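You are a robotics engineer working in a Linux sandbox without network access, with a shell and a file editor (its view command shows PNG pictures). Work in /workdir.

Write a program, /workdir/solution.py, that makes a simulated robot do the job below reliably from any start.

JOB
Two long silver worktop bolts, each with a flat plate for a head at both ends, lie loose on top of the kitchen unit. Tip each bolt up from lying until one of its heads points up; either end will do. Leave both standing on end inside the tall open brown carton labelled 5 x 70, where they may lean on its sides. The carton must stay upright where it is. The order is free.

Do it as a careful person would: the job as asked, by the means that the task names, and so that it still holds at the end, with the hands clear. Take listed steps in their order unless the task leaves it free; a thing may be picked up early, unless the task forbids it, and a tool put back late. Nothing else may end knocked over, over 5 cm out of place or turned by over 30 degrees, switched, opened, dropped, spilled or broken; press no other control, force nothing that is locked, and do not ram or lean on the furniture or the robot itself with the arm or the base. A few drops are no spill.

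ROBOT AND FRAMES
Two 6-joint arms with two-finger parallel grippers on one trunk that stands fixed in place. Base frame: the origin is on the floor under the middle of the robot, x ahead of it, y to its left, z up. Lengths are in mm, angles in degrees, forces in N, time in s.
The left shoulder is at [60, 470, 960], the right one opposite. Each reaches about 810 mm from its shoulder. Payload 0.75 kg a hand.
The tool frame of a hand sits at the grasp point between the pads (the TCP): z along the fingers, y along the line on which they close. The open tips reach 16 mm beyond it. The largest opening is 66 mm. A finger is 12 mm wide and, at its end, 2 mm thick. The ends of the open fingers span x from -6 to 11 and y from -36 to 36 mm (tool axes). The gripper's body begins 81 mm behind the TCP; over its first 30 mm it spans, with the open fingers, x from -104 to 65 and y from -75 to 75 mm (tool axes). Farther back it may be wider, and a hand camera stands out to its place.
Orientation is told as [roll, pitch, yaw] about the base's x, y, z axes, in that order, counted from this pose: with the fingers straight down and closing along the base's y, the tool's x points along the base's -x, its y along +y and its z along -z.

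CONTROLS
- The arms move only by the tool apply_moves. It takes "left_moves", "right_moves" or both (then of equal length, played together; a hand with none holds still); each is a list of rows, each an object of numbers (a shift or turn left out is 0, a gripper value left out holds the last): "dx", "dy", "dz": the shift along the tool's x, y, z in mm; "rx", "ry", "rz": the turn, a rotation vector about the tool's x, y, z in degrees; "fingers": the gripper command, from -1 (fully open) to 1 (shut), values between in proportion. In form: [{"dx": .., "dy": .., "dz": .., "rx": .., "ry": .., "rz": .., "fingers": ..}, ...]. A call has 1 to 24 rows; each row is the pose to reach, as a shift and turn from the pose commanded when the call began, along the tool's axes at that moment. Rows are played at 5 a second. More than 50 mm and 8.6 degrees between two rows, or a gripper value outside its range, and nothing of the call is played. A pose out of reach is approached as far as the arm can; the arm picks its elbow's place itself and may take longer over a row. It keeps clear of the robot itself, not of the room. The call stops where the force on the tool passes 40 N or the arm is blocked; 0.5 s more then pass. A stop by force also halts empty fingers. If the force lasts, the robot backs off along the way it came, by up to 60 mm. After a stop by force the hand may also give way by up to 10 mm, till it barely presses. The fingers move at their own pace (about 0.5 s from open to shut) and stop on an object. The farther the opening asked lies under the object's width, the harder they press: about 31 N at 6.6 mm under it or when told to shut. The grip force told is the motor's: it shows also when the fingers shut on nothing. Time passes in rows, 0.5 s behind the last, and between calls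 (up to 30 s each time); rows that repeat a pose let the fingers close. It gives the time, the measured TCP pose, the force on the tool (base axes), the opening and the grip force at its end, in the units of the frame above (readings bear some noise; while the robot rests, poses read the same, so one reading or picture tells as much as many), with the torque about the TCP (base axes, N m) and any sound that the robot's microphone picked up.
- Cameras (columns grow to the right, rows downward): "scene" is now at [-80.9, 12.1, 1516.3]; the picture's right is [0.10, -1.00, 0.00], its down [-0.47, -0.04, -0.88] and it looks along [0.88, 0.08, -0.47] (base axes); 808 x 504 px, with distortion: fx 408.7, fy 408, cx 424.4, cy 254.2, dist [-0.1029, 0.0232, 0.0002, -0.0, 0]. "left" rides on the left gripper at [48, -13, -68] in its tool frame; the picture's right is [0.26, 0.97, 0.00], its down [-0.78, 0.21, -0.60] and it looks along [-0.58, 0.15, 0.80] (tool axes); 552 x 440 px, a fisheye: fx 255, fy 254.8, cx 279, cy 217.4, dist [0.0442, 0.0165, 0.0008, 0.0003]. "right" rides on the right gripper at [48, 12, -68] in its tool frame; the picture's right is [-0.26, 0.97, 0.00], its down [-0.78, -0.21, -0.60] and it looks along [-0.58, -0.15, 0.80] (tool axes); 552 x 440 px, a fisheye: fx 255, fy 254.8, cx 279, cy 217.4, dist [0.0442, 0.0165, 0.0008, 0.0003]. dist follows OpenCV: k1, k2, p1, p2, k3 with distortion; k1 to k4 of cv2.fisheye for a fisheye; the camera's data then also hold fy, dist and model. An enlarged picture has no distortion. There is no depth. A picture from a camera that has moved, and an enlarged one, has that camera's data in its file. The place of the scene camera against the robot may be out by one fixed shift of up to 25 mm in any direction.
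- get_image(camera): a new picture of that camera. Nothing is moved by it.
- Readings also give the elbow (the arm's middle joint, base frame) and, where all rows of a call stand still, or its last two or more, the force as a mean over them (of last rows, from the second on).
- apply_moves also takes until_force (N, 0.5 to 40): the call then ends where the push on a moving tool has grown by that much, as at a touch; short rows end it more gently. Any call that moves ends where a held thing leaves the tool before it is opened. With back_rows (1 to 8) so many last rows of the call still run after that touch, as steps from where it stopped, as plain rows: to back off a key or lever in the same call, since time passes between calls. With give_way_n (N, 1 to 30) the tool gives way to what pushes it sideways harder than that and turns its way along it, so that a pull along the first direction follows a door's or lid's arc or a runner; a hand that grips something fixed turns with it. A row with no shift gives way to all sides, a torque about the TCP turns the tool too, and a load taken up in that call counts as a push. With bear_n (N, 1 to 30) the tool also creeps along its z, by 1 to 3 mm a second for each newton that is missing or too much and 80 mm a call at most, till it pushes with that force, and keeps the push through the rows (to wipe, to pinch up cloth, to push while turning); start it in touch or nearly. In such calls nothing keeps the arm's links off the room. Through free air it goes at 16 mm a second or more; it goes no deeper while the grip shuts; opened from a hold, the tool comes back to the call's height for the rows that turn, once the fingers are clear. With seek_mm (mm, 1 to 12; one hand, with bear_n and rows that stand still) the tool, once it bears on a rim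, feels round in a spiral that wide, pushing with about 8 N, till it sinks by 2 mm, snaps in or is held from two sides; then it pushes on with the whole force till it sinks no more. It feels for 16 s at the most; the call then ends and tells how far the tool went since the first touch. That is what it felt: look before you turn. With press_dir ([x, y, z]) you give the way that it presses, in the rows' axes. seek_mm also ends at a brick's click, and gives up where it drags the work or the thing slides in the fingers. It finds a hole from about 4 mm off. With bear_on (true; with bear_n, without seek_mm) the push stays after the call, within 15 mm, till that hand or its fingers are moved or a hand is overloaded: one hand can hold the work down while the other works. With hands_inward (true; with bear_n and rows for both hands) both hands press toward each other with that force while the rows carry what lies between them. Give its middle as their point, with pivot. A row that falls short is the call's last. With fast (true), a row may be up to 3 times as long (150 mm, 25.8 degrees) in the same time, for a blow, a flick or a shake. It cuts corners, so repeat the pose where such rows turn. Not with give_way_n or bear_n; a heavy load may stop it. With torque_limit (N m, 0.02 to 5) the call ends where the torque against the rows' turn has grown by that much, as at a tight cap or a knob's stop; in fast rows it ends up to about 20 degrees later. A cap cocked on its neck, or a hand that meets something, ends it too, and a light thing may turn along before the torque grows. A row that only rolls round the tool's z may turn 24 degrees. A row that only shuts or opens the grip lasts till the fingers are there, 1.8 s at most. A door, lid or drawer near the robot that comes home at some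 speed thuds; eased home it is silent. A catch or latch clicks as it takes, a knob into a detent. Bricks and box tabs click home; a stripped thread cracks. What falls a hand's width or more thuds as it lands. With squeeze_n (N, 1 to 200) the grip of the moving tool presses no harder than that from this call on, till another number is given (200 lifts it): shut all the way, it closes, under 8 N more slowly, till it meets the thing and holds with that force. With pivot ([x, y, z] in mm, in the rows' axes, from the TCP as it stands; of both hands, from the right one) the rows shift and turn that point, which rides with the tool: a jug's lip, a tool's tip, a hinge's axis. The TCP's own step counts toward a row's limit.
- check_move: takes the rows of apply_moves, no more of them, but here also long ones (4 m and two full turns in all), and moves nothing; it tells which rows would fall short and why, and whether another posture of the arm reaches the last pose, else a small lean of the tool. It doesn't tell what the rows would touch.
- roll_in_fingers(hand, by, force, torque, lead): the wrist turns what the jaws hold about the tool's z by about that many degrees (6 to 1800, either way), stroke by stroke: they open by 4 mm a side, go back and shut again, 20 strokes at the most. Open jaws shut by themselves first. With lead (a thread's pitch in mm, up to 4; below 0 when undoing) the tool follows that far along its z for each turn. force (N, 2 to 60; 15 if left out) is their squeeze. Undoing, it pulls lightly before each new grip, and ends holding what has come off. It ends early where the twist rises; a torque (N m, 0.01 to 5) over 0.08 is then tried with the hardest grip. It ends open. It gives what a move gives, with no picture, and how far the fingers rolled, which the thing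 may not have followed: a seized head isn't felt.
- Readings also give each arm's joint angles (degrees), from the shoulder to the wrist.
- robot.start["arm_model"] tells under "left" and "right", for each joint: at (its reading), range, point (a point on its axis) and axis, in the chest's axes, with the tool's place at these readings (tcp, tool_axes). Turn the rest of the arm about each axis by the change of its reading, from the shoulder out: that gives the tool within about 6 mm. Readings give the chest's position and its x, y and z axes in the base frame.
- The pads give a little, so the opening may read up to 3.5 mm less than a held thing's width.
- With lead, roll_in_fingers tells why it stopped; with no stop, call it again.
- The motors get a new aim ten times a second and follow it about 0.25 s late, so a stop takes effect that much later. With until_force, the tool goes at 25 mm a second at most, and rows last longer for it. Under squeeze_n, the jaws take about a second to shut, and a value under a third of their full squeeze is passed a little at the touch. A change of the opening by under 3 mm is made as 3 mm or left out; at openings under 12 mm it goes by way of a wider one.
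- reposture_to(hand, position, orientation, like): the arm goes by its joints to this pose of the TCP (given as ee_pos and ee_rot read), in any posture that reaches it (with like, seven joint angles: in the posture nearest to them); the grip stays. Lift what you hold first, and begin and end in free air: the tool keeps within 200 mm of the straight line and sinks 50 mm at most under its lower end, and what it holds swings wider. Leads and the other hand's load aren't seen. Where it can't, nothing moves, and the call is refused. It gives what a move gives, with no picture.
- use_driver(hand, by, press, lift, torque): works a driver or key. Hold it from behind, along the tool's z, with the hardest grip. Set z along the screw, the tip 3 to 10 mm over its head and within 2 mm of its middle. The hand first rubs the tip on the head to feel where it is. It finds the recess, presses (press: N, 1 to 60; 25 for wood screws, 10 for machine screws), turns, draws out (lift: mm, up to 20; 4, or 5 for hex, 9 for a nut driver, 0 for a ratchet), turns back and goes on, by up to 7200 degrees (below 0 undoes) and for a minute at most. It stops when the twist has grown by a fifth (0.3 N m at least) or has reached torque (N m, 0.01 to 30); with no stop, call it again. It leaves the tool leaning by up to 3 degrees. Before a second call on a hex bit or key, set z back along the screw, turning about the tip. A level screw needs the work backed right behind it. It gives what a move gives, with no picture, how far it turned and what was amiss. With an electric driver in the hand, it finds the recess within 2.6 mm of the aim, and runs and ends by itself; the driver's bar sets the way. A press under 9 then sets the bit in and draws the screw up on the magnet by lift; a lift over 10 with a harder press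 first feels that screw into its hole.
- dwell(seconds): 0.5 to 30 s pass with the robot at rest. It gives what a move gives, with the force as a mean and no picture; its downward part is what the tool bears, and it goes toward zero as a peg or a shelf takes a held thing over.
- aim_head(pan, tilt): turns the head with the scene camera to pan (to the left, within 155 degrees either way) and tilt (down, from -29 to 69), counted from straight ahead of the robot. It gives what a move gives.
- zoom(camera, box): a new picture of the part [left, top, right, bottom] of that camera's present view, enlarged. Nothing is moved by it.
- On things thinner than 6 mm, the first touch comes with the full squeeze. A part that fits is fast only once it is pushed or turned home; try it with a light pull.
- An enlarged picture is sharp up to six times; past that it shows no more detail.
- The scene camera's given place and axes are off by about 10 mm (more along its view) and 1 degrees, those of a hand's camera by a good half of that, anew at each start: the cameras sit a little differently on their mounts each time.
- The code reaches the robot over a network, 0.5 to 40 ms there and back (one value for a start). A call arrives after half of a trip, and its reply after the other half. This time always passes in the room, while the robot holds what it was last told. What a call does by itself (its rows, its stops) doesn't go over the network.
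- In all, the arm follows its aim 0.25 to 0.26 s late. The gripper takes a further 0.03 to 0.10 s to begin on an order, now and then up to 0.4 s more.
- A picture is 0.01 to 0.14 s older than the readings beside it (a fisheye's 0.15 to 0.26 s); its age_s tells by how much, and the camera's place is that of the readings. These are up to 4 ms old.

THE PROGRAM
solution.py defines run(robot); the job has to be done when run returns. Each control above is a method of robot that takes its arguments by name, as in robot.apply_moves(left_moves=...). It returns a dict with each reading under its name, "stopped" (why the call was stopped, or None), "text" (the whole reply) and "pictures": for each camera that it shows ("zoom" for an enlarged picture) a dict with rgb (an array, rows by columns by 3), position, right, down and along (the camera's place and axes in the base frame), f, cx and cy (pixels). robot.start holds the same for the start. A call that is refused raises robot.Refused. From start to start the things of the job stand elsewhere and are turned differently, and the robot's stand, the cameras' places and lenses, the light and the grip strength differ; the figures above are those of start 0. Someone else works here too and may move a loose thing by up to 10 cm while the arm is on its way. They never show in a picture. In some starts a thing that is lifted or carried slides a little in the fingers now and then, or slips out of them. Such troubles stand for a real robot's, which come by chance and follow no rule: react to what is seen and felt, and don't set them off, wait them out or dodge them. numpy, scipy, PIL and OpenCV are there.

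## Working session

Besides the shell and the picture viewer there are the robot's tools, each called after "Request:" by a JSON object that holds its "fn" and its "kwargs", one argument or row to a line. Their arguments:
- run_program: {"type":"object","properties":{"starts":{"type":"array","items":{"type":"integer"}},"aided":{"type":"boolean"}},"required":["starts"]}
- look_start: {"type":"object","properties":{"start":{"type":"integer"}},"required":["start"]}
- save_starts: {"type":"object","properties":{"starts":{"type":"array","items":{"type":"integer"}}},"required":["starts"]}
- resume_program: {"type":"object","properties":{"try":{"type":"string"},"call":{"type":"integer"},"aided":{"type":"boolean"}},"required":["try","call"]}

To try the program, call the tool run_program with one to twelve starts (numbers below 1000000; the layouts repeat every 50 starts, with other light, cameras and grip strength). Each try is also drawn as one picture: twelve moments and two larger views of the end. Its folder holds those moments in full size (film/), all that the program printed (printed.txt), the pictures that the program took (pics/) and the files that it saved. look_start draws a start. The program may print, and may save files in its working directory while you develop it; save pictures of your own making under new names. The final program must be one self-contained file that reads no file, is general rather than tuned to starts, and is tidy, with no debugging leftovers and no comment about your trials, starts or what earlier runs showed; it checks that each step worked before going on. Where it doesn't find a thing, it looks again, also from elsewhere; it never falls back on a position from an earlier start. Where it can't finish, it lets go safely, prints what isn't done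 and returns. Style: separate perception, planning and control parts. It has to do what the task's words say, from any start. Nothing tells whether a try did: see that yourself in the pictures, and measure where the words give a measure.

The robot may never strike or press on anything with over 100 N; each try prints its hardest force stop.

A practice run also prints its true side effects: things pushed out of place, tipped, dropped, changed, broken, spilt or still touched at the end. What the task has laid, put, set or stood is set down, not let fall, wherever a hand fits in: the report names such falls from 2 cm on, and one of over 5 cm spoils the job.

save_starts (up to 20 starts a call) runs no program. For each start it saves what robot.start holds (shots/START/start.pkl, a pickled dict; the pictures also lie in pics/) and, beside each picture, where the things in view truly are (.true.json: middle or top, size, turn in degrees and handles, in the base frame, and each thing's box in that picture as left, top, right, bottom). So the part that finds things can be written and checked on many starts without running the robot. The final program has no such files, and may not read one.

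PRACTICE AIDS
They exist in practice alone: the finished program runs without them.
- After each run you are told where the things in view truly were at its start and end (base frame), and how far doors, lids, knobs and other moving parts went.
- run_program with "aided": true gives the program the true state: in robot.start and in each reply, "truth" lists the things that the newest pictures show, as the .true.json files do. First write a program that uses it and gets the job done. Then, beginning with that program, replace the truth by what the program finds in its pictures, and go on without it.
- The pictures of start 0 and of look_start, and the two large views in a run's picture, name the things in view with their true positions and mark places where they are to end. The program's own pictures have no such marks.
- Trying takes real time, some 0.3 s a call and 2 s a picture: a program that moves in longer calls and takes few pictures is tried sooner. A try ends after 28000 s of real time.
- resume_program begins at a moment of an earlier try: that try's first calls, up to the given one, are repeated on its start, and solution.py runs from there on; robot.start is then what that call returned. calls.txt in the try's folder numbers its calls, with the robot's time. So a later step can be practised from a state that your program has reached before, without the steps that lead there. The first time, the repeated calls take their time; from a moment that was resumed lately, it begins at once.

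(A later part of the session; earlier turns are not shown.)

View /workdir/dbg/m.png

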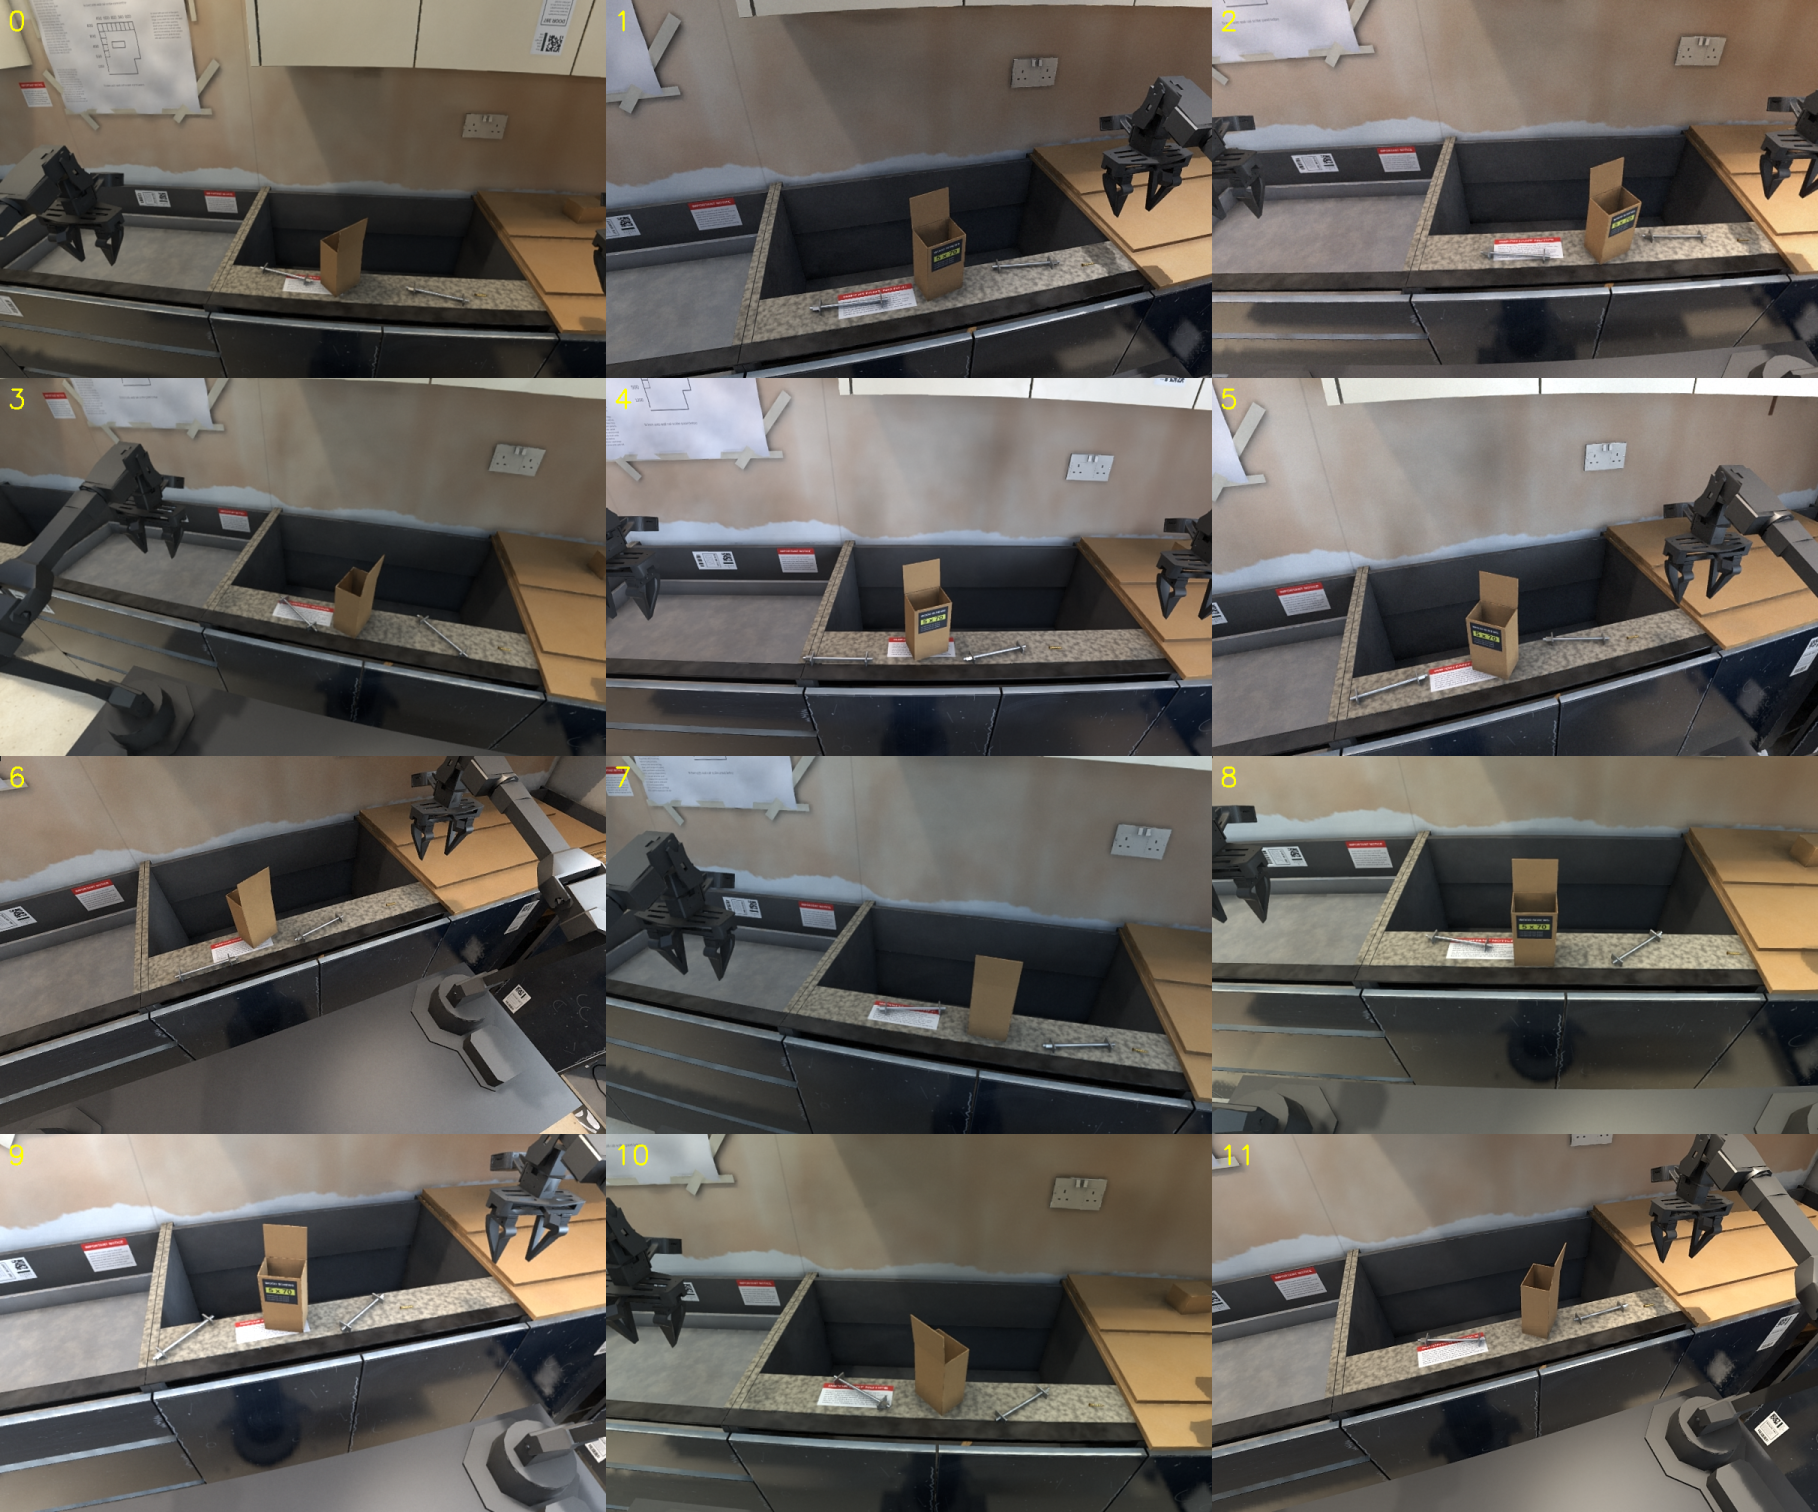

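```bash
cd /workdir; python3 -c "
import json,pickle
for i in range(30):
    t=json.load(open(f'shots/{i}/pics/000_scene.true.json'))
    d=pickle.load(open(f'shots/{i}/start.pkl','rb'))
    print(i, d['head pan, tilt'], d['left_ee_pos'], d['chest position'], d['pictures']['scene']['f'],d['pictures']['scene']['position'])
    for x in t['things']:
        if 'size' in x: print('    ',x['name'][:12],x['centre'],x['size'],x['yaw'],x['tilt'],x['foot_top_z'])
        else: print('    ',x)
"
```

```text
0 [5.5, 27.8] [300.5, 470.0, 1158.0] [0.0, 0.1, 960.1] 408.7 [ -80.9   12.1 1516.3]
     worktop bolt [463.0, -225.0, 953.0] [150.0, 30.0, 16.0] 76.0 0 [945.0, 961.0]
     open box of  [487.0, 10.0, 1047.0] [80.0, 68.0, 205.0] 133.0 0 [945.0, 1150.0]
     worktop bolt [502.0, 154.0, 953.0] [150.0, 30.0, 16.0] -103.0 0 [945.0, 961.0]
     brass screw [470.0, -339.0, 949.0] [35.0, 8.0, 8.0] -90.0 0 [945.0, 953.0]
1 [-11.8, 32.9] [300.5, 470.3, 1158.0] [-0.0, 0.1, 960.0] 487.9 [ -86.8  -25.1 1505.4]
     worktop bolt [399.0, -346.0, 953.0] [150.0, 30.0, 16.0] -98.0 0 [945.0, 961.0]
     open box of  [398.0, -148.0, 1047.0] [80.0, 68.0, 205.0] -75.0 0 [945.0, 1150.0]
     worktop bolt [377.0, 32.0, 953.0] [150.0, 30.0, 16.0] 87.0 0 [945.0, 961.0]
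     brass screw [370.0, -485.0, 949.0] [35.0, 8.0, 8.0] -90.0 0 [945.0, 953.0]
     {'name': 'hob unit top drawer', 'centre': [467.0, 642.0, 817.0], 'handles': [[289.0, 642.0, 905.0]], 'moves': 'slides', 'axis': [-1.0, 0.0, 0.0], 'now': 0.0, 'shut_open': [0.0, 400.0], 'box': [-10, 308, 209, 533]}
2 [-1.9, 39.5] [300.3, 470.1, 1158.3] [-0.1, -0.1, 960.2] 427.5 [ -90.7   -3.9 1491.6]
     worktop bolt [390.0, -356.0, 953.0] [150.0, 30.0, 16.0] 86.0 0 [945.0, 961.0]
     open box of  [375.0, -191.0, 1048.0] [80.0, 68.0, 205.0] -65.0 1 [945.0, 1151.0]
     worktop bolt [358.0, 7.0, 953.0] [150.0, 30.0, 16.0] 83.0 0 [945.0, 961.0]
     brass screw [370.0, -521.0, 949.0] [35.0, 8.0, 8.0] -90.0 0 [945.0, 953.0]
     {'name': 'hob unit top drawer', 'centre': [467.0, 642.0, 817.0], 'handles': [[289.0, 642.0, 905.0]], 'moves': 'slides', 'axis': [-1.0, 0.0, 0.0], 'now': 0.0, 'shut_open': [0.0, 400.0], 'box': [-10, 239, 296, 458]}
3 [13.1, 40.6] [300.5, 470.0, 1157.5] [0.1, 0.1, 959.8] 388.3 [ -95.    26.1 1489.3]
     worktop bolt [377.0, -164.0, 953.0] [150.0, 30.0, 16.0] 47.0 0 [945.0, 962.0]
     open box of  [373.0, 48.0, 1047.0] [80.0, 68.0, 205.0] 159.0 0 [945.0, 1150.0]
     worktop bolt [367.0, 189.0, 954.0] [150.0, 30.0, 16.0] -127.0 0 [945.0, 962.0]
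     brass screw [370.0, -316.0, 949.0] [35.0, 8.0, 8.0] -90.0 0 [945.0, 953.0]
4 [-1.4, 32.3] [300.4, 469.6, 1158.1] [0.1, 0.0, 960.0] 440.7 [ -83.7   -2.9 1506.6]
     worktop bolt [404.0, -184.0, 953.0] [150.0, 30.0, 16.0] 104.0 2 [945.0, 962.0]
     open box of  [434.0, -32.0, 1047.0] [80.0, 68.0, 205.0] -69.0 0 [945.0, 1150.0]
     worktop bolt [386.0, 159.0, 954.0] [150.0, 30.0, 16.0] 90.0 2 [945.0, 962.0]
     brass screw [420.0, -331.0, 949.0] [35.0, 8.0, 8.0] -90.0 0 [945.0, 953.0]
     {'name': 'hob unit top drawer', 'centre': [517.0, 642.0, 817.0], 'handles': [[339.0, 642.0, 905.0]], 'moves': 'slides', 'axis': [-1.0, 0.0, 0.0], 'now': 0.0, 'shut_open': [0.0, 400.0], 'box': [-8, 268, 301, 473]}
5 [-17.2, 31.3] [300.2, 470.1, 1158.2] [0.2, -0.1, 959.9] 466.3 [ -88.4  -36.7 1508.8]
     worktop bolt [450.0, -324.0, 953.0] [150.0, 30.0, 16.0] 74.0 0 [945.0, 961.0]
     open box of  [438.0, -136.0, 1047.0] [80.0, 68.0, 205.0] -127.0 0 [945.0, 1150.0]
     worktop bolt [429.0, 82.0, 953.0] [150.0, 30.0, 16.0] -82.0 0 [945.0, 961.0]
     brass screw [420.0, -457.0, 949.0] [35.0, 8.0, 8.0] -90.0 0 [945.0, 953.0]
     {'name': 'hob unit top drawer', 'centre': [517.0, 592.0, 817.0], 'handles': [[339.0, 592.0, 905.0]], 'moves': 'slides', 'axis': [-1.0, 0.0, 0.0], 'now': 0.0, 'shut_open': [0.0, 400.0], 'box': [-11, 314, 190, 533]}
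6 [-20.7, 51.0] [300.3, 469.8, 1157.8] [-0.0, -0.0, 959.9] 378.2 [-112.3  -35.8 1469.6]
     worktop bolt [357.0, -222.0, 953.0] [150.0, 30.0, 16.0] 103.0 0 [945.0, 961.0]
     open box of  [396.0, -72.0, 1047.0] [80.0, 68.0, 205.0] 115.0 0 [945.0, 1150.0]
     worktop bolt [338.0, 70.0, 954.0] [150.0, 30.0, 16.0] -89.0 2 [945.0, 962.0]
     brass screw [370.0, -447.0, 949.0] [35.0, 8.0, 8.0] -90.0 0 [945.0, 953.0]
     {'name': 'hob unit top drawer', 'centre': [467.0, 642.0, 817.0], 'handles': [[289.0, 642.0, 905.0]], 'moves': 'slides', 'axis': [-1.0, 0.0, 0.0], 'now': 0.0, 'shut_open': [0.0, 400.0], 'box': [-4, 200, 235, 470]}
7 [10.7, 33.5] [300.4, 469.9, 1157.8] [0.2, -0.0, 960.1] 480.0 [ -86.9   22.7 1504.1]
     worktop bolt [459.0, -184.0, 953.0] [150.0, 30.0, 16.0] 102.0 0 [945.0, 961.0]
     open box of  [474.0, -1.0, 1047.0] [80.0, 68.0, 205.0] 87.0 0 [945.0, 1150.0]
     worktop bolt [495.0, 168.0, 953.0] [150.0, 30.0, 16.0] 102.0 0 [945.0, 961.0]
     brass screw [470.0, -312.0, 949.0] [35.0, 8.0, 8.0] -90.0 0 [945.0, 953.0]
8 [0.3, 45.6] [300.1, 469.7, 1158.0] [-0.1, 0.2, 959.7] 471.9 [-9.8100e+01  6.0000e-01  1.4795e+03]
     worktop bolt [432.0, -193.0, 953.0] [150.0, 30.0, 16.0] -53.0 0 [945.0, 961.0]
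     open box of  [416.0, 22.0, 1047.0] [80.0, 68.0, 205.0] -90.0 0 [945.0, 1150.0]
     worktop bolt [445.0, 184.0, 953.0] [150.0, 30.0, 16.0] 79.0 0 [945.0, 961.0]
     brass screw [420.0, -401.0, 949.0] [35.0, 8.0, 8.0] -90.0 0 [945.0, 953.0]
9 [-14.0, 45.3] [300.2, 469.5, 1157.6] [-0.0, 0.1, 960.1] 464.9 [-101.   -26.5 1480.1]
     worktop bolt [425.0, -268.0, 953.0] [150.0, 30.0, 16.0] -55.0 0 [945.0, 961.0]
     open box of  [444.0, -105.0, 1047.0] [80.0, 68.0, 205.0] -111.0 0 [945.0, 1150.0]
     worktop bolt [436.0, 107.0, 953.0] [150.0, 30.0, 16.0] 129.0 0 [945.0, 961.0]
     brass screw [420.0, -371.0, 949.0] [35.0, 8.0, 8.0] -90.0 0 [945.0, 953.0]
     {'name': 'hob unit top drawer', 'centre': [517.0, 592.0, 817.0], 'handles': [[339.0, 592.0, 905.0]], 'moves': 'slides', 'axis': [-1.0, 0.0, 0.0], 'now': 0.0, 'shut_open': [0.0, 400.0], 'box': [-10, 184, 232, 455]}
10 [1.6, 38.0] [300.4, 469.9, 1158.2] [0.0, 0.1, 960.0] 452.0 [ -89.1    3.2 1494.7]
     worktop bolt [367.0, -161.0, 953.0] [150.0, 30.0, 16.0] -55.0 0 [945.0, 962.0]
     open box of  [382.0, 11.0, 1047.0] [80.0, 68.0, 205.0] 44.0 0 [945.0, 1150.0]
     worktop bolt [385.0, 169.0, 953.0] [150.0, 30.0, 16.0] -121.0 0 [945.0, 961.0]
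     brass screw [370.0, -317.0, 949.0] [35.0, 8.0, 8.0] -90.0 0 [945.0, 953.0]
11 [-18.4, 46.6] [300.8, 469.8, 1157.5] [0.1, 0.2, 960.0] 428.0 [-105.   -33.9 1477.6]
     worktop bolt [380.0, -382.0, 953.0] [150.0, 30.0, 16.0] -86.0 0 [945.0, 961.0]
     open box of  [391.0, -232.0, 1047.0] [80.0, 68.0, 205.0] 143.0 0 [945.0, 1150.0]
     worktop bolt [401.0, -24.0, 953.0] [150.0, 30.0, 16.0] 74.0 0 [945.0, 961.0]
     brass screw [370.0, -515.0, 949.0] [35.0, 8.0, 8.0] -90.0 0 [945.0, 953.0]
     {'name': 'hob unit top drawer', 'centre': [467.0, 642.0, 817.0], 'handles': [[289.0, 642.0, 905.0]], 'moves': 'slides', 'axis': [-1.0, 0.0, 0.0], 'now': 0.0, 'shut_open': [0.0, 400.0], 'box': [-10, 219, 208, 495]}
12 [9.1, 34.8] [300.4, 469.7, 1158.3] [-0.0, -0.0, 960.0] 438.3 [ -87.4   19.1 1501.3]
     worktop bolt [440.0, -186.0, 953.0] [150.0, 30.0, 16.0] -109.0 0 [945.0, 961.0]
     open box of  [432.0, 42.0, 1047.0] [80.0, 68.0, 205.0] 34.0 0 [945.0, 1150.0]
     worktop bolt [421.0, 207.0, 953.0] [150.0, 30.0, 16.0] 115.0 0 [945.0, 961.0]
     brass screw [420.0, -386.0, 949.0] [35.0, 8.0, 8.0] -90.0 0 [945.0, 953.0]
13 [-10.6, 38.1] [300.4, 469.8, 1158.4] [0.1, 0.0, 960.0] 359.3 [ -91.2  -21.6 1494.4]
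     worktop bolt [428.0, -118.0, 953.0] [150.0, 30.0, 16.0] 98.0 0 [945.0, 961.0]
     open box of  [413.0, 33.0, 1048.0] [80.0, 68.0, 205.0] -63.0 1 [945.0, 1151.0]
     worktop bolt [419.0, 225.0, 953.0] [150.0, 30.0, 16.0] 76.0 0 [945.0, 961.0]
14 [3.1, 41.7] [300.3, 470.2, 1158.1] [-0.1, -0.1, 959.9] 419.8 [ -93.4    6.2 1487. ]
     worktop bolt [448.0, -198.0, 953.0] [150.0, 30.0, 16.0] 96.0 0 [945.0, 961.0]
     open box of  [413.0, -37.0, 1048.0] [80.0, 68.0, 205.0] 114.0 1 [945.0, 1151.0]
     worktop bolt [429.0, 107.0, 953.0] [150.0, 30.0, 16.0] 52.0 0 [945.0, 961.0]
     brass screw [420.0, -342.0, 949.0] [35.0, 8.0, 8.0] -90.0 0 [945.0, 953.0]
15 [3.4, 35.6] [300.1, 470.6, 1158.4] [-0.0, -0.1, 959.8] 433.7 [ -86.9    7.2 1499.7]
     worktop bolt [405.0, -221.0, 953.0] [150.0, 30.0, 16.0] 89.0 0 [945.0, 961.0]
     open box of  [373.0, 15.0, 1048.0] [80.0, 68.0, 205.0] -61.0 1 [945.0, 1151.0]
     worktop bolt [362.0, 158.0, 953.0] [150.0, 30.0, 16.0] 69.0 0 [945.0, 962.0]
     brass screw [370.0, -316.0, 949.0] [35.0, 8.0, 8.0] -90.0 0 [945.0, 953.0]
     {'name': 'hob unit top drawer', 'centre': [467.0, 642.0, 817.0], 'handles': [[289.0, 642.0, 905.0]], 'moves': 'slides', 'axis': [-1.0, 0.0, 0.0], 'now': 0.0, 'shut_open': [0.0, 400.0], 'box': [-11, 262, 348, 484]}
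16 [-6.1, 44.2] [300.4, 470.3, 1157.8] [-0.1, 0.1, 960.0] 381.5 [ -97.   -11.7 1482.2]
     worktop bolt [416.0, -109.0, 953.0] [150.0, 30.0, 16.0] 118.0 0 [945.0, 961.0]
     open box of  [445.0, 49.0, 1047.0] [80.0, 68.0, 205.0] -90.0 0 [945.0, 1150.0]
     worktop bolt [407.0, 311.0, 953.0] [150.0, 30.0, 16.0] 75.0 0 [945.0, 962.0]
     brass screw [420.0, -301.0, 949.0] [35.0, 8.0, 8.0] -90.0 0 [945.0, 953.0]
17 [-7.6, 33.5] [300.4, 470.3, 1157.7] [0.1, -0.1, 959.9] 379.1 [ -85.7  -16.1 1504.2]
     worktop bolt [369.0, -414.0, 953.0] [150.0, 30.0, 16.0] 94.0 0 [945.0, 961.0]
     open box of  [373.0, -200.0, 1047.0] [80.0, 68.0, 205.0] 179.0 0 [945.0, 1150.0]
     worktop bolt [363.0, -72.0, 954.0] [150.0, 30.0, 16.0] 121.0 0 [945.0, 962.0]
     brass screw [370.0, -552.0, 949.0] [35.0, 8.0, 8.0] -90.0 0 [945.0, 953.0]
     {'name': 'hob unit top drawer', 'centre': [467.0, 592.0, 817.0], 'handles': [[289.0, 592.0, 905.0]], 'moves': 'slides', 'axis': [-1.0, 0.0, 0.0], 'now': 0.0, 'shut_open': [0.0, 400.0], 'box': [-4, 284, 305, 521]}
18 [19.9, 41.0] [300.2, 469.6, 1158.7] [0.1, 0.1, 960.1] 413.9 [ -99.3   39.  1488.5]
     worktop bolt [435.0, -144.0, 953.0] [150.0, 30.0, 16.0] -129.0 0 [945.0, 961.0]
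     open box of  [429.0, 25.0, 1047.0] [80.0, 68.0, 205.0] 157.0 0 [945.0, 1150.0]
     worktop bolt [404.0, 271.0, 953.0] [150.0, 30.0, 16.0] 79.0 0 [945.0, 961.0]
     brass screw [420.0, -299.0, 949.0] [35.0, 8.0, 8.0] -90.0 0 [945.0, 953.0]
19 [-6.4, 38.6] [300.2, 470.3, 1158.0] [-0.1, -0.1, 960.1] 398.5 [ -90.4  -13.  1493.4]
     worktop bolt [460.0, -139.0, 953.0] [150.0, 30.0, 16.0] -83.0 0 [945.0, 961.0]
     open box of  [438.0, 54.0, 1047.0] [80.0, 68.0, 205.0] -40.0 0 [945.0, 1150.0]
     worktop bolt [422.0, 199.0, 953.0] [150.0, 30.0, 16.0] 56.0 0 [945.0, 962.0]
     brass screw [420.0, -271.0, 949.0] [35.0, 8.0, 8.0] -90.0 0 [945.0, 953.0]
20 [2.2, 32.3] [300.3, 469.8, 1158.0] [0.1, 0.2, 959.8] 482.1 [ -83.8    4.8 1506.7]
     worktop bolt [406.0, -217.0, 954.0] [150.0, 30.0, 16.0] 111.0 0 [945.0, 962.0]
     open box of  [449.0, -41.0, 1047.0] [80.0, 68.0, 205.0] -103.0 0 [945.0, 1150.0]
     worktop bolt [438.0, 195.0, 953.0] [150.0, 30.0, 16.0] -117.0 0 [945.0, 961.0]
     brass screw [420.0, -383.0, 949.0] [35.0, 8.0, 8.0] -90.0 0 [945.0, 953.0]
21 [-17.5, 43.1] [300.4, 470.1, 1158.6] [-0.0, -0.2, 959.9] 432.2 [-100.2  -33.7 1484.3]
     worktop bolt [446.0, -239.0, 953.0] [150.0, 30.0, 16.0] 70.0 0 [945.0, 961.0]
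     open box of  [429.0, -47.0, 1047.0] [80.0, 68.0, 205.0] -154.0 0 [945.0, 1150.0]
     worktop bolt [435.0, 97.0, 953.0] [150.0, 30.0, 16.0] -54.0 0 [945.0, 961.0]
     brass screw [420.0, -456.0, 949.0] [35.0, 8.0, 8.0] -90.0 0 [945.0, 953.0]
     {'name': 'hob unit top drawer', 'centre': [517.0, 592.0, 817.0], 'handles': [[339.0, 592.0, 905.0]], 'moves': 'slides', 'axis': [-1.0, 0.0, 0.0], 'now': 0.0, 'shut_open': [0.0, 400.0], 'box': [-11, 219, 240, 490]}
22 [6.9, 46.5] [300.1, 470.5, 1158.2] [0.2, -0.0, 960.2] 444.0 [-100.    12.9 1477.9]
     worktop bolt [393.0, -107.0, 953.0] [150.0, 30.0, 16.0] -121.0 0 [945.0, 961.0]
     open box of  [399.0, 28.0, 1047.0] [80.0, 68.0, 205.0] -4.0 0 [945.0, 1150.0]
     worktop bolt [378.0, 183.0, 953.0] [150.0, 30.0, 16.0] -106.0 0 [945.0, 961.0]
     brass screw [370.0, -322.0, 949.0] [35.0, 8.0, 8.0] -90.0 0 [945.0, 953.0]
23 [-0.5, 42.4] [300.6, 469.8, 1158.3] [0.1, -0.0, 960.2] 404.9 [-9.4200e+01 -9.0000e-01  1.4857e+03]
     worktop bolt [405.0, -221.0, 953.0] [150.0, 30.0, 16.0] 85.0 0 [945.0, 961.0]
     open box of  [385.0, -9.0, 1047.0] [80.0, 68.0, 205.0] -121.0 0 [945.0, 1150.0]
     worktop bolt [356.0, 165.0, 953.0] [150.0, 30.0, 16.0] 84.0 0 [945.0, 961.0]
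     brass screw [370.0, -340.0, 949.0] [35.0, 8.0, 8.0] -90.0 0 [945.0, 953.0]
24 [-11.0, 45.2] [300.2, 470.3, 1158.5] [-0.1, 0.0, 960.1] 418.8 [ -99.6  -20.8 1480.3]
     worktop bolt [391.0, -323.0, 953.0] [150.0, 30.0, 16.0] -66.0 0 [945.0, 961.0]
     open box of  [392.0, -176.0, 1047.0] [80.0, 68.0, 205.0] 30.0 0 [945.0, 1150.0]
     worktop bolt [360.0, 18.0, 953.0] [150.0, 30.0, 16.0] -68.0 0 [945.0, 962.0]
     brass screw [370.0, -519.0, 949.0] [35.0, 8.0, 8.0] -90.0 0 [945.0, 953.0]
     {'name': 'hob unit top drawer', 'centre': [467.0, 642.0, 817.0], 'handles': [[289.0, 642.0, 905.0]], 'moves': 'slides', 'axis': [-1.0, 0.0, 0.0], 'now': 0.0, 'shut_open': [0.0, 400.0], 'box': [-9, 209, 239, 461]}
25 [-12.5, 50.1] [300.4, 469.5, 1158.2] [-0.1, 0.0, 960.0] 376.6 [-106.9  -22.1 1471.1]
     worktop bolt [340.0, -184.0, 953.0] [150.0, 30.0, 16.0] -87.0 0 [945.0, 962.0]
     open box of  [386.0, 10.0, 1047.0] [80.0, 68.0, 205.0] -25.0 0 [945.0, 1150.0]
     worktop bolt [379.0, 166.0, 953.0] [150.0, 30.0, 16.0] 37.0 0 [945.0, 962.0]
     brass screw [370.0, -317.0, 949.0] [35.0, 8.0, 8.0] -90.0 0 [945.0, 953.0]
     {'name': 'hob unit top drawer', 'centre': [467.0, 642.0, 817.0], 'handles': [[289.0, 642.0, 905.0]], 'moves': 'slides', 'axis': [-1.0, 0.0, 0.0], 'now': 0.0, 'shut_open': [0.0, 400.0], 'box': [-4, 181, 276, 423]}
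26 [16.4, 35.1] [300.4, 470.0, 1157.9] [0.1, -0.0, 959.9] 399.7 [ -91.1   34.1 1500.6]
     worktop bolt [447.0, -127.0, 953.0] [150.0, 30.0, 16.0] -99.0 0 [945.0, 961.0]
     open box of  [409.0, 21.0, 1048.0] [80.0, 68.0, 205.0] 174.0 1 [945.0, 1151.0]
     worktop bolt [438.0, 149.0, 953.0] [150.0, 30.0, 16.0] 80.0 0 [945.0, 961.0]
     brass screw [420.0, -326.0, 949.0] [35.0, 8.0, 8.0] -90.0 0 [945.0, 953.0]
27 [-3.4, 45.3] [300.3, 470.4, 1158.0] [0.1, 0.0, 960.1] 445.9 [ -98.    -6.6 1480.2]
     worktop bolt [452.0, -351.0, 953.0] [150.0, 30.0, 16.0] -97.0 0 [945.0, 961.0]
     open box of  [442.0, -183.0, 1047.0] [80.0, 68.0, 205.0] -154.0 0 [945.0, 1150.0]
     worktop bolt [412.0, 37.0, 953.0] [150.0, 30.0, 16.0] -60.0 0 [945.0, 962.0]
     brass screw [420.0, -529.0, 949.0] [35.0, 8.0, 8.0] -90.0 0 [945.0, 953.0]
     {'name': 'hob unit top drawer', 'centre': [517.0, 642.0, 817.0], 'handles': [[339.0, 642.0, 905.0]], 'moves': 'slides', 'axis': [-1.0, 0.0, 0.0], 'now': 0.0, 'shut_open': [0.0, 400.0], 'box': [-8, 169, 280, 378]}
28 [-10.6, 39.1] [300.1, 470.1, 1158.1] [0.0, 0.0, 959.9] 453.3 [ -92.2  -21.4 1492.4]
     worktop bolt [525.0, -162.0, 953.0] [150.0, 30.0, 16.0] -127.0 0 [945.0, 961.0]
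     open box of  [513.0, 8.0, 1048.0] [80.0, 68.0, 205.0] -83.0 1 [945.0, 1151.0]
     worktop bolt [538.0, 235.0, 953.0] [150.0, 30.0, 16.0] -119.0 0 [945.0, 961.0]
     brass screw [520.0, -331.0, 949.0] [35.0, 8.0, 8.0] -90.0 0 [945.0, 953.0]
29 [-1.4, 32.6] [300.5, 469.7, 1158.4] [-0.1, -0.0, 960.2] 442.5 [ -84.    -3.  1505.9]
     worktop bolt [383.0, -322.0, 953.0] [150.0, 30.0, 16.0] -132.0 0 [945.0, 961.0]
     open box of  [371.0, -152.0, 1047.0] [80.0, 68.0, 205.0] 97.0 0 [945.0, 1150.0]
     worktop bolt [369.0, -8.0, 953.0] [150.0, 30.0, 16.0] -65.0 0 [945.0, 961.0]
     brass screw [370.0, -523.0, 949.0] [35.0, 8.0, 8.0] -90.0 0 [945.0, 953.0]
     {'name': 'hob unit top drawer', 'centre': [467.0, 592.0, 817.0], 'handles': [[289.0, 592.0, 905.0]], 'moves': 'slides', 'axis': [-1.0, 0.0, 0.0], 'now': 0.0, 'shut_open': [0.0, 400.0], 'box': [-8, 289, 330, 521]}
```

```bash
cd /workdir; python3 -c "
import json,pickle,cv2,numpy as np
ims=[]
for i in [1,2,4,5,8,9]:
    d=pickle.load(open(f'shots/{i}/start.pkl','rb'))
    t=json.load(open(f'shots/{i}/pics/000_scene.true.json'))
    b=[x['box'] for x in t['things'] if 'open box' in x['name']][0]
    cx,cy=(b[0]+b[2])//2,(b[1]+b[3])//2
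    im=d['pictures']['scene']['rgb'][:,:,::-1].copy()
    c=im[cy-80:cy+90,cx-200:cx+200]
    ims.append(cv2.resize(c,None,fx=2.4,fy=2.4,interpolation=cv2.INTER_CUBIC))
cv2.imwrite('dbg/m.png',np.vstack([np.hstack(ims[k:k+2]) for k in range(0,6,2)]))
"
```

```text
(no output)
```

View /workdir/dbg/m.png

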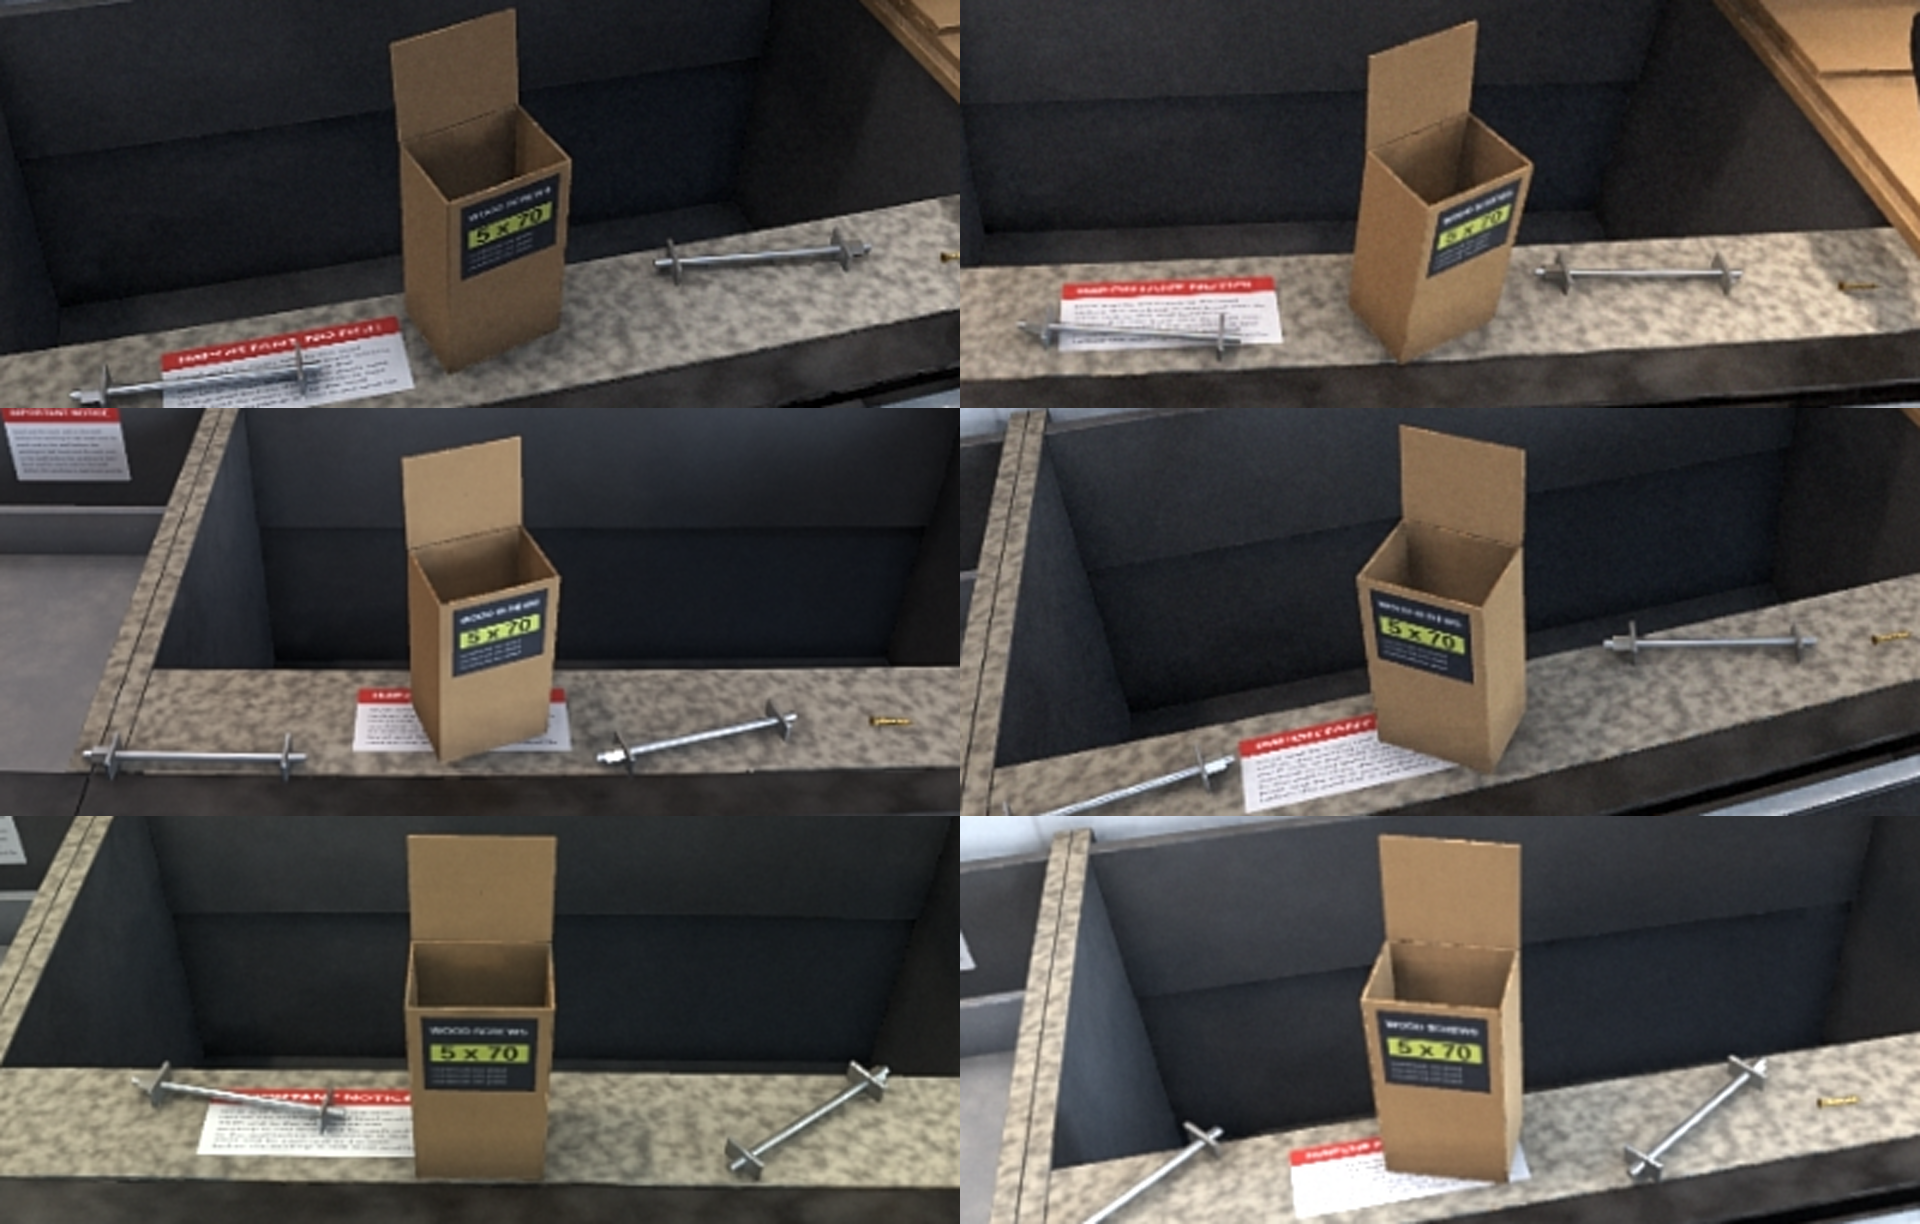

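```bash
cd /workdir; mkdir -p dev; cat > dev/base0.py <<'EOF'
import numpy as np, cv2, pickle, time
from scipy.spatial.transform import Rotation as Rot
R0 = np.diag([-1.0, 1.0, -1.0])
def rpy2R(r): return Rot.from_euler('xyz', r, degrees=True).as_matrix() @ R0
def R2rpy(R): return Rot.from_matrix(R @ R0.T).as_euler('xyz', degrees=True)
def unit(v): v=np.asarray(v,float); return v/np.linalg.norm(v)
def frame(z, xhint):
    z=unit(z); x=np.asarray(xhint,float); x=unit(x-z*(x@z)); return np.column_stack([x,np.cross(z,x),z])
class Arm:
    def __init__(s, robot, side):
        s.robot=robot; s.side=side; s.last=robot.start
        s.p=np.array(robot.start[side+'_ee_pos'],float); s.R=rpy2R(robot.start[side+'_ee_rot']); s.f=-1
    def meas(s): return np.array(s.last[s.side+'_ee_pos'],float), rpy2R(s.last[s.side+'_ee_rot'])
    def go(s, p=None, R=None, f=None, step=30, astep=7, hold=1, **kw):
        p=s.p if p is None else np.asarray(p,float); R=s.R if R is None else R
        if f is not None: s.f=f
        p0,Ra=s.p.copy(),s.R.copy()
        rv=Rot.from_matrix(Ra.T@R).as_rotvec()
        n=max(1,int(np.ceil(max(np.linalg.norm(p-p0)/step,np.degrees(np.linalg.norm(rv))/astep))))
        poses=[(p0+(p-p0)*k/n, Ra@Rot.from_rotvec(rv*k/n).as_matrix()) for k in range(1,n+1)]
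        poses+= [poses[-1]]*hold
        while poses:
            ch,poses=poses[:20],poses[20:]
            rows=[]
            for q,Q in ch:
                d=s.R.T@(q-s.p); r=Rot.from_matrix(s.R.T@Q).as_rotvec(degrees=True)
                rows.append(dict(dx=float(d[0]),dy=float(d[1]),dz=float(d[2]),rx=float(r[0]),ry=float(r[1]),rz=float(r[2]),fingers=float(s.f)))
            s.last=s.robot.apply_moves(**{s.side+'_moves':rows},**kw)
            s.p,s.R=ch[-1]
            if s.last['stopped']: print('STOP',s.last['text']); break
        mp,mR=s.meas()
        print(s.side,'cmd',s.p.round(1),'err',(mp-s.p).round(1),Rot.from_matrix(mR@s.R.T).as_rotvec(degrees=True).round(1),'F',s.last[s.side+'_ft_force'],'w',s.last[s.side+'_grip_width'],'q',s.last[s.side+'_joint angles'],'t',s.last['clock'])
        return s.last
def proj(pic,P):
    P=np.atleast_2d(P)-pic['position']; X=np.c_[P@pic['right'],P@pic['down'],P@pic['along']]
    K=np.array([[pic['f'],0,pic['cx']],[0,pic.get('fy',pic['f']),pic['cy']],[0,0,1.]])
    if pic.get('model')=='fisheye':
        r=np.hypot(X[:,0],X[:,1]); th=np.arctan2(r,X[:,2]); k=pic['dist']
        td=th*(1+k[0]*th**2+k[1]*th**4+k[2]*th**6+k[3]*th**8)
        return np.c_[K[0,0]*X[:,0]/r*td+K[0,2],K[1,1]*X[:,1]/r*td+K[1,2]]
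    return cv2.projectPoints(X,np.zeros(3),np.zeros(3),K,np.array(pic.get('dist',np.zeros(5)),float))[0][:,0]
def zoom_at(robot,pic,P,half,cam='scene'):
    u,v=proj(pic,P)[0]; w=half*pic['f']/np.linalg.norm(np.asarray(P)-pic['position'])
    return robot.zoom(camera=cam,box=[int(u-w),int(v-w),int(u+w),int(v+w)])
EOF
cat > dev/exp1.py <<'EOF'
def run(robot):
    T=robot.start['truth']; print(T)
    things=T['things'] if isinstance(T,dict) else T
    r=robot.aim_head(pan=0,tilt=42); print(r.keys(), r['text'], r['pictures'].keys())
    r=robot.get_image(camera='scene'); print(r.keys(), r['text']); pic=r['pictures']['scene']
    for t in things:
        if 'bolt' in t['name']: z=zoom_at(robot,pic,t['centre'],100)
        elif 'box' in t['name']: z=zoom_at(robot,pic,t['centre'],130)
        else: continue
        print(z['text'],{k:(v.shape if k=='rgb' else v) for k,v in z['pictures']['zoom'].items()})
    A=Arm(robot,'right')
    P=np.array([330,-150,1250.])
    r=A.go(P); print(r['text'],r['pictures'].keys())
    robot.aim_head(pan=-20,tilt=25); pic=robot.get_image(camera='scene')['pictures']['scene']
    view=unit(P-pic['position']); side=unit(np.cross([0,0,1],view)); up=np.cross(view,side)
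    for name,R in [('face',frame(-up,-view)),('side',frame(-up,side)),('side2',frame(-up,-side))]:
        for f in (-1,0.8):
            A.go(P,R,f=f,hold=4)
            zoom_at(robot,pic,P+up*70,150)
            robot.get_image(camera='right')
EOF
cat dev/base0.py dev/exp1.py > solution.py
```

```text
(no output)
```

Request:
{"fn": "run_program", "kwargs": {
  "starts": [4],
  "aided": true
}}

```text
start 4: the program ran to its end; ended at 22 s after 27 calls; force stops 0; side effects: none; picture: runs/004_start4/film.png
truly, at the start (base frame, mm): worktop bolt middle [404.0, -184.0, 953.0], turned 104.0 degrees; open box of five by seventy screws middle [434.0, -32.0, 1047.0], turned -69.0 degrees; worktop bolt middle [386.0, 159.0, 954.0], turned 90.0 degrees; brass screw middle [420.0, -331.0, 949.0], turned -90.0 degrees; hob unit top drawer middle [517.0, 642.0, 817.0], slid to 0.0 (shut 0.0, open 400.0)
truly, at the end (base frame, mm): worktop bolt middle [404.0, -184.0, 953.0], turned 104.0 degrees; open box of five by seventy screws middle [434.0, -32.0, 1047.0], turned -69.0 degrees; worktop bolt middle [386.0, 159.0, 954.0], turned 90.0 degrees; brass screw middle [420.0, -331.0, 949.0], turned -90.0 degrees; hob unit top drawer middle [517.0, 642.0, 817.0], slid to 0.0 (shut 0.0, open 400.0)
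truly, parts that move: hob unit top drawer slides from 0 (shut) to 400 (open) mm: 0 at the start, 0 to 0 on the way, 0 at the end
rray([-6.686e-01, -5.000e-04, -7.436e-01]), 'along': array([ 7.436e-01,  6.000e-04, -6.686e-01]), 'f': 1320.7, 'cx': 342.7, 'cy': 304.3, 'age_s': 0.04, 'rgb': (507, 808, 3)}
4.14 times; it has an f, cx and cy of its own {'position': array([-9.3600e+01,  1.0000e-01,  1.4866e+03]), 'right': array([ 8.e-04, -1.e+00,  0.e+00]), 'down': array([-6.686e-01, -5.000e-04, -7.436e-01]), 'along': array([ 7.436e-01,  6.000e-04, -6.686e-01]), 'f': 1823.2, 'cx': 815.3, 'cy': 59.5, 'age_s': 0.036, 'rgb': (507, 808, 3)}
right cmd [ 330. -150. 1250.] err [-10.4 -88.8 -27.8] [-0.2 -0.3  0.1] F [-12.0, -13.2, -19.2] w 66.0 q [41.8, 8.7, 0.0, 45.8, -0.2, 125.8, 41.3] t 3.6
clock: 3.6
left_ee_pos: [300.3, 469.6, 1158.2]
left_ee_rot: [-0.1, 0.4, 0.1]
left_ft_force: [-1.0, -0.2, -1.0]
left_wrist_torque: [-0.01, -0.22, 0.02]
left_grip_width: 66.0
left_grip_force: 0.0
left_joint angles: [0.0, -19.3, 0.0, 90.8, 0.1, 108.9, 0.1]
left_elbow: [16.9, 470.0, 1262.9]
right_ee_pos: [319.6, -238.8, 1222.2]
right_ee_rot: [-0.3, 0.0, 0.3]
right_ft_force: [-12.0, -13.2, -19.2]
right_wrist_torque: [0.18, -0.26, 0.01]
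right_grip_width: 66.0
right_grip_force: 0.1
right_joint angles: [41.8, 8.7, 0.0, 45.8, -0.2, 125.8, 41.3]
right_elbow: [138.1, -401.0, 1248.0]
right hand out of reach, approached as far as the arm can: row 9 (row 9: joint 5 at its end (1 is at the shoulder); short by 10.0 mm and 0.0 degrees)
right joints allow a turn about the tool's z of: [130.0, -210.0]
chest position: [0.1, 0.0, 960.0]
chest axes: [[1.0, 0.0, 0.0], [0.0, 1.0, 0.0], [0.0, 0.0, 1.0]]
head pan, tilt: [0.0, 42.0] dict_keys([])
right cmd [ 330. -150. 1250.] err [-10.8 -87.4 -27.7] [ -4.2 -32.1  14.1] F [-2.8, -2.3, -0.2] w 66.0 q [42.0, 8.8, 0.0, 45.6, -0.1, 125.8, 41.8] t 5.6
right cmd [ 330. -150. 1250.] err [-11.3 -87.  -28.3] [ -4.1 -32.   14.2] F [-0.2, 0.6, 4.0] w 7.1 q [41.9, 8.9, 0.0, 45.6, 0.1, 125.8, 41.8] t 7.6
right cmd [ 330. -150. 1250.] err [-10.  -87.6 -28.8] [ -4.  -32.   14.4] F [3.9, 3.8, 11.9] w 66.0 q [41.7, 8.9, 0.0, 45.7, 0.2, 125.7, 131.4] t 11.6
right cmd [ 330. -150. 1250.] err [ -9.8 -88.4 -28.8] [ -4.3 -31.8  14.1] F [-4.5, -4.9, -4.7] w 7.1 q [41.6, 8.9, 0.0, 45.6, 0.1, 125.9, 131.6] t 13.4
right cmd [ 330. -150. 1250.] err [ -9.1 -87.8 -30.5] [ -4.2 -31.6  13.5] F [-1.9, -0.4, -1.4] w 65.5 q [41.5, 8.9, 0.0, 46.1, 0.3, 125.5, -47.9] t 20.5
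right cmd [ 330. -150. 1250.] err [ -9.  -87.9 -30.5] [ -4.1 -31.6  14. ] F [0.8, 1.4, 0.8] w 6.4 q [41.5, 8.9, 0.0, 46.1, 0.3, 125.5, -48.3] t 22.3
```

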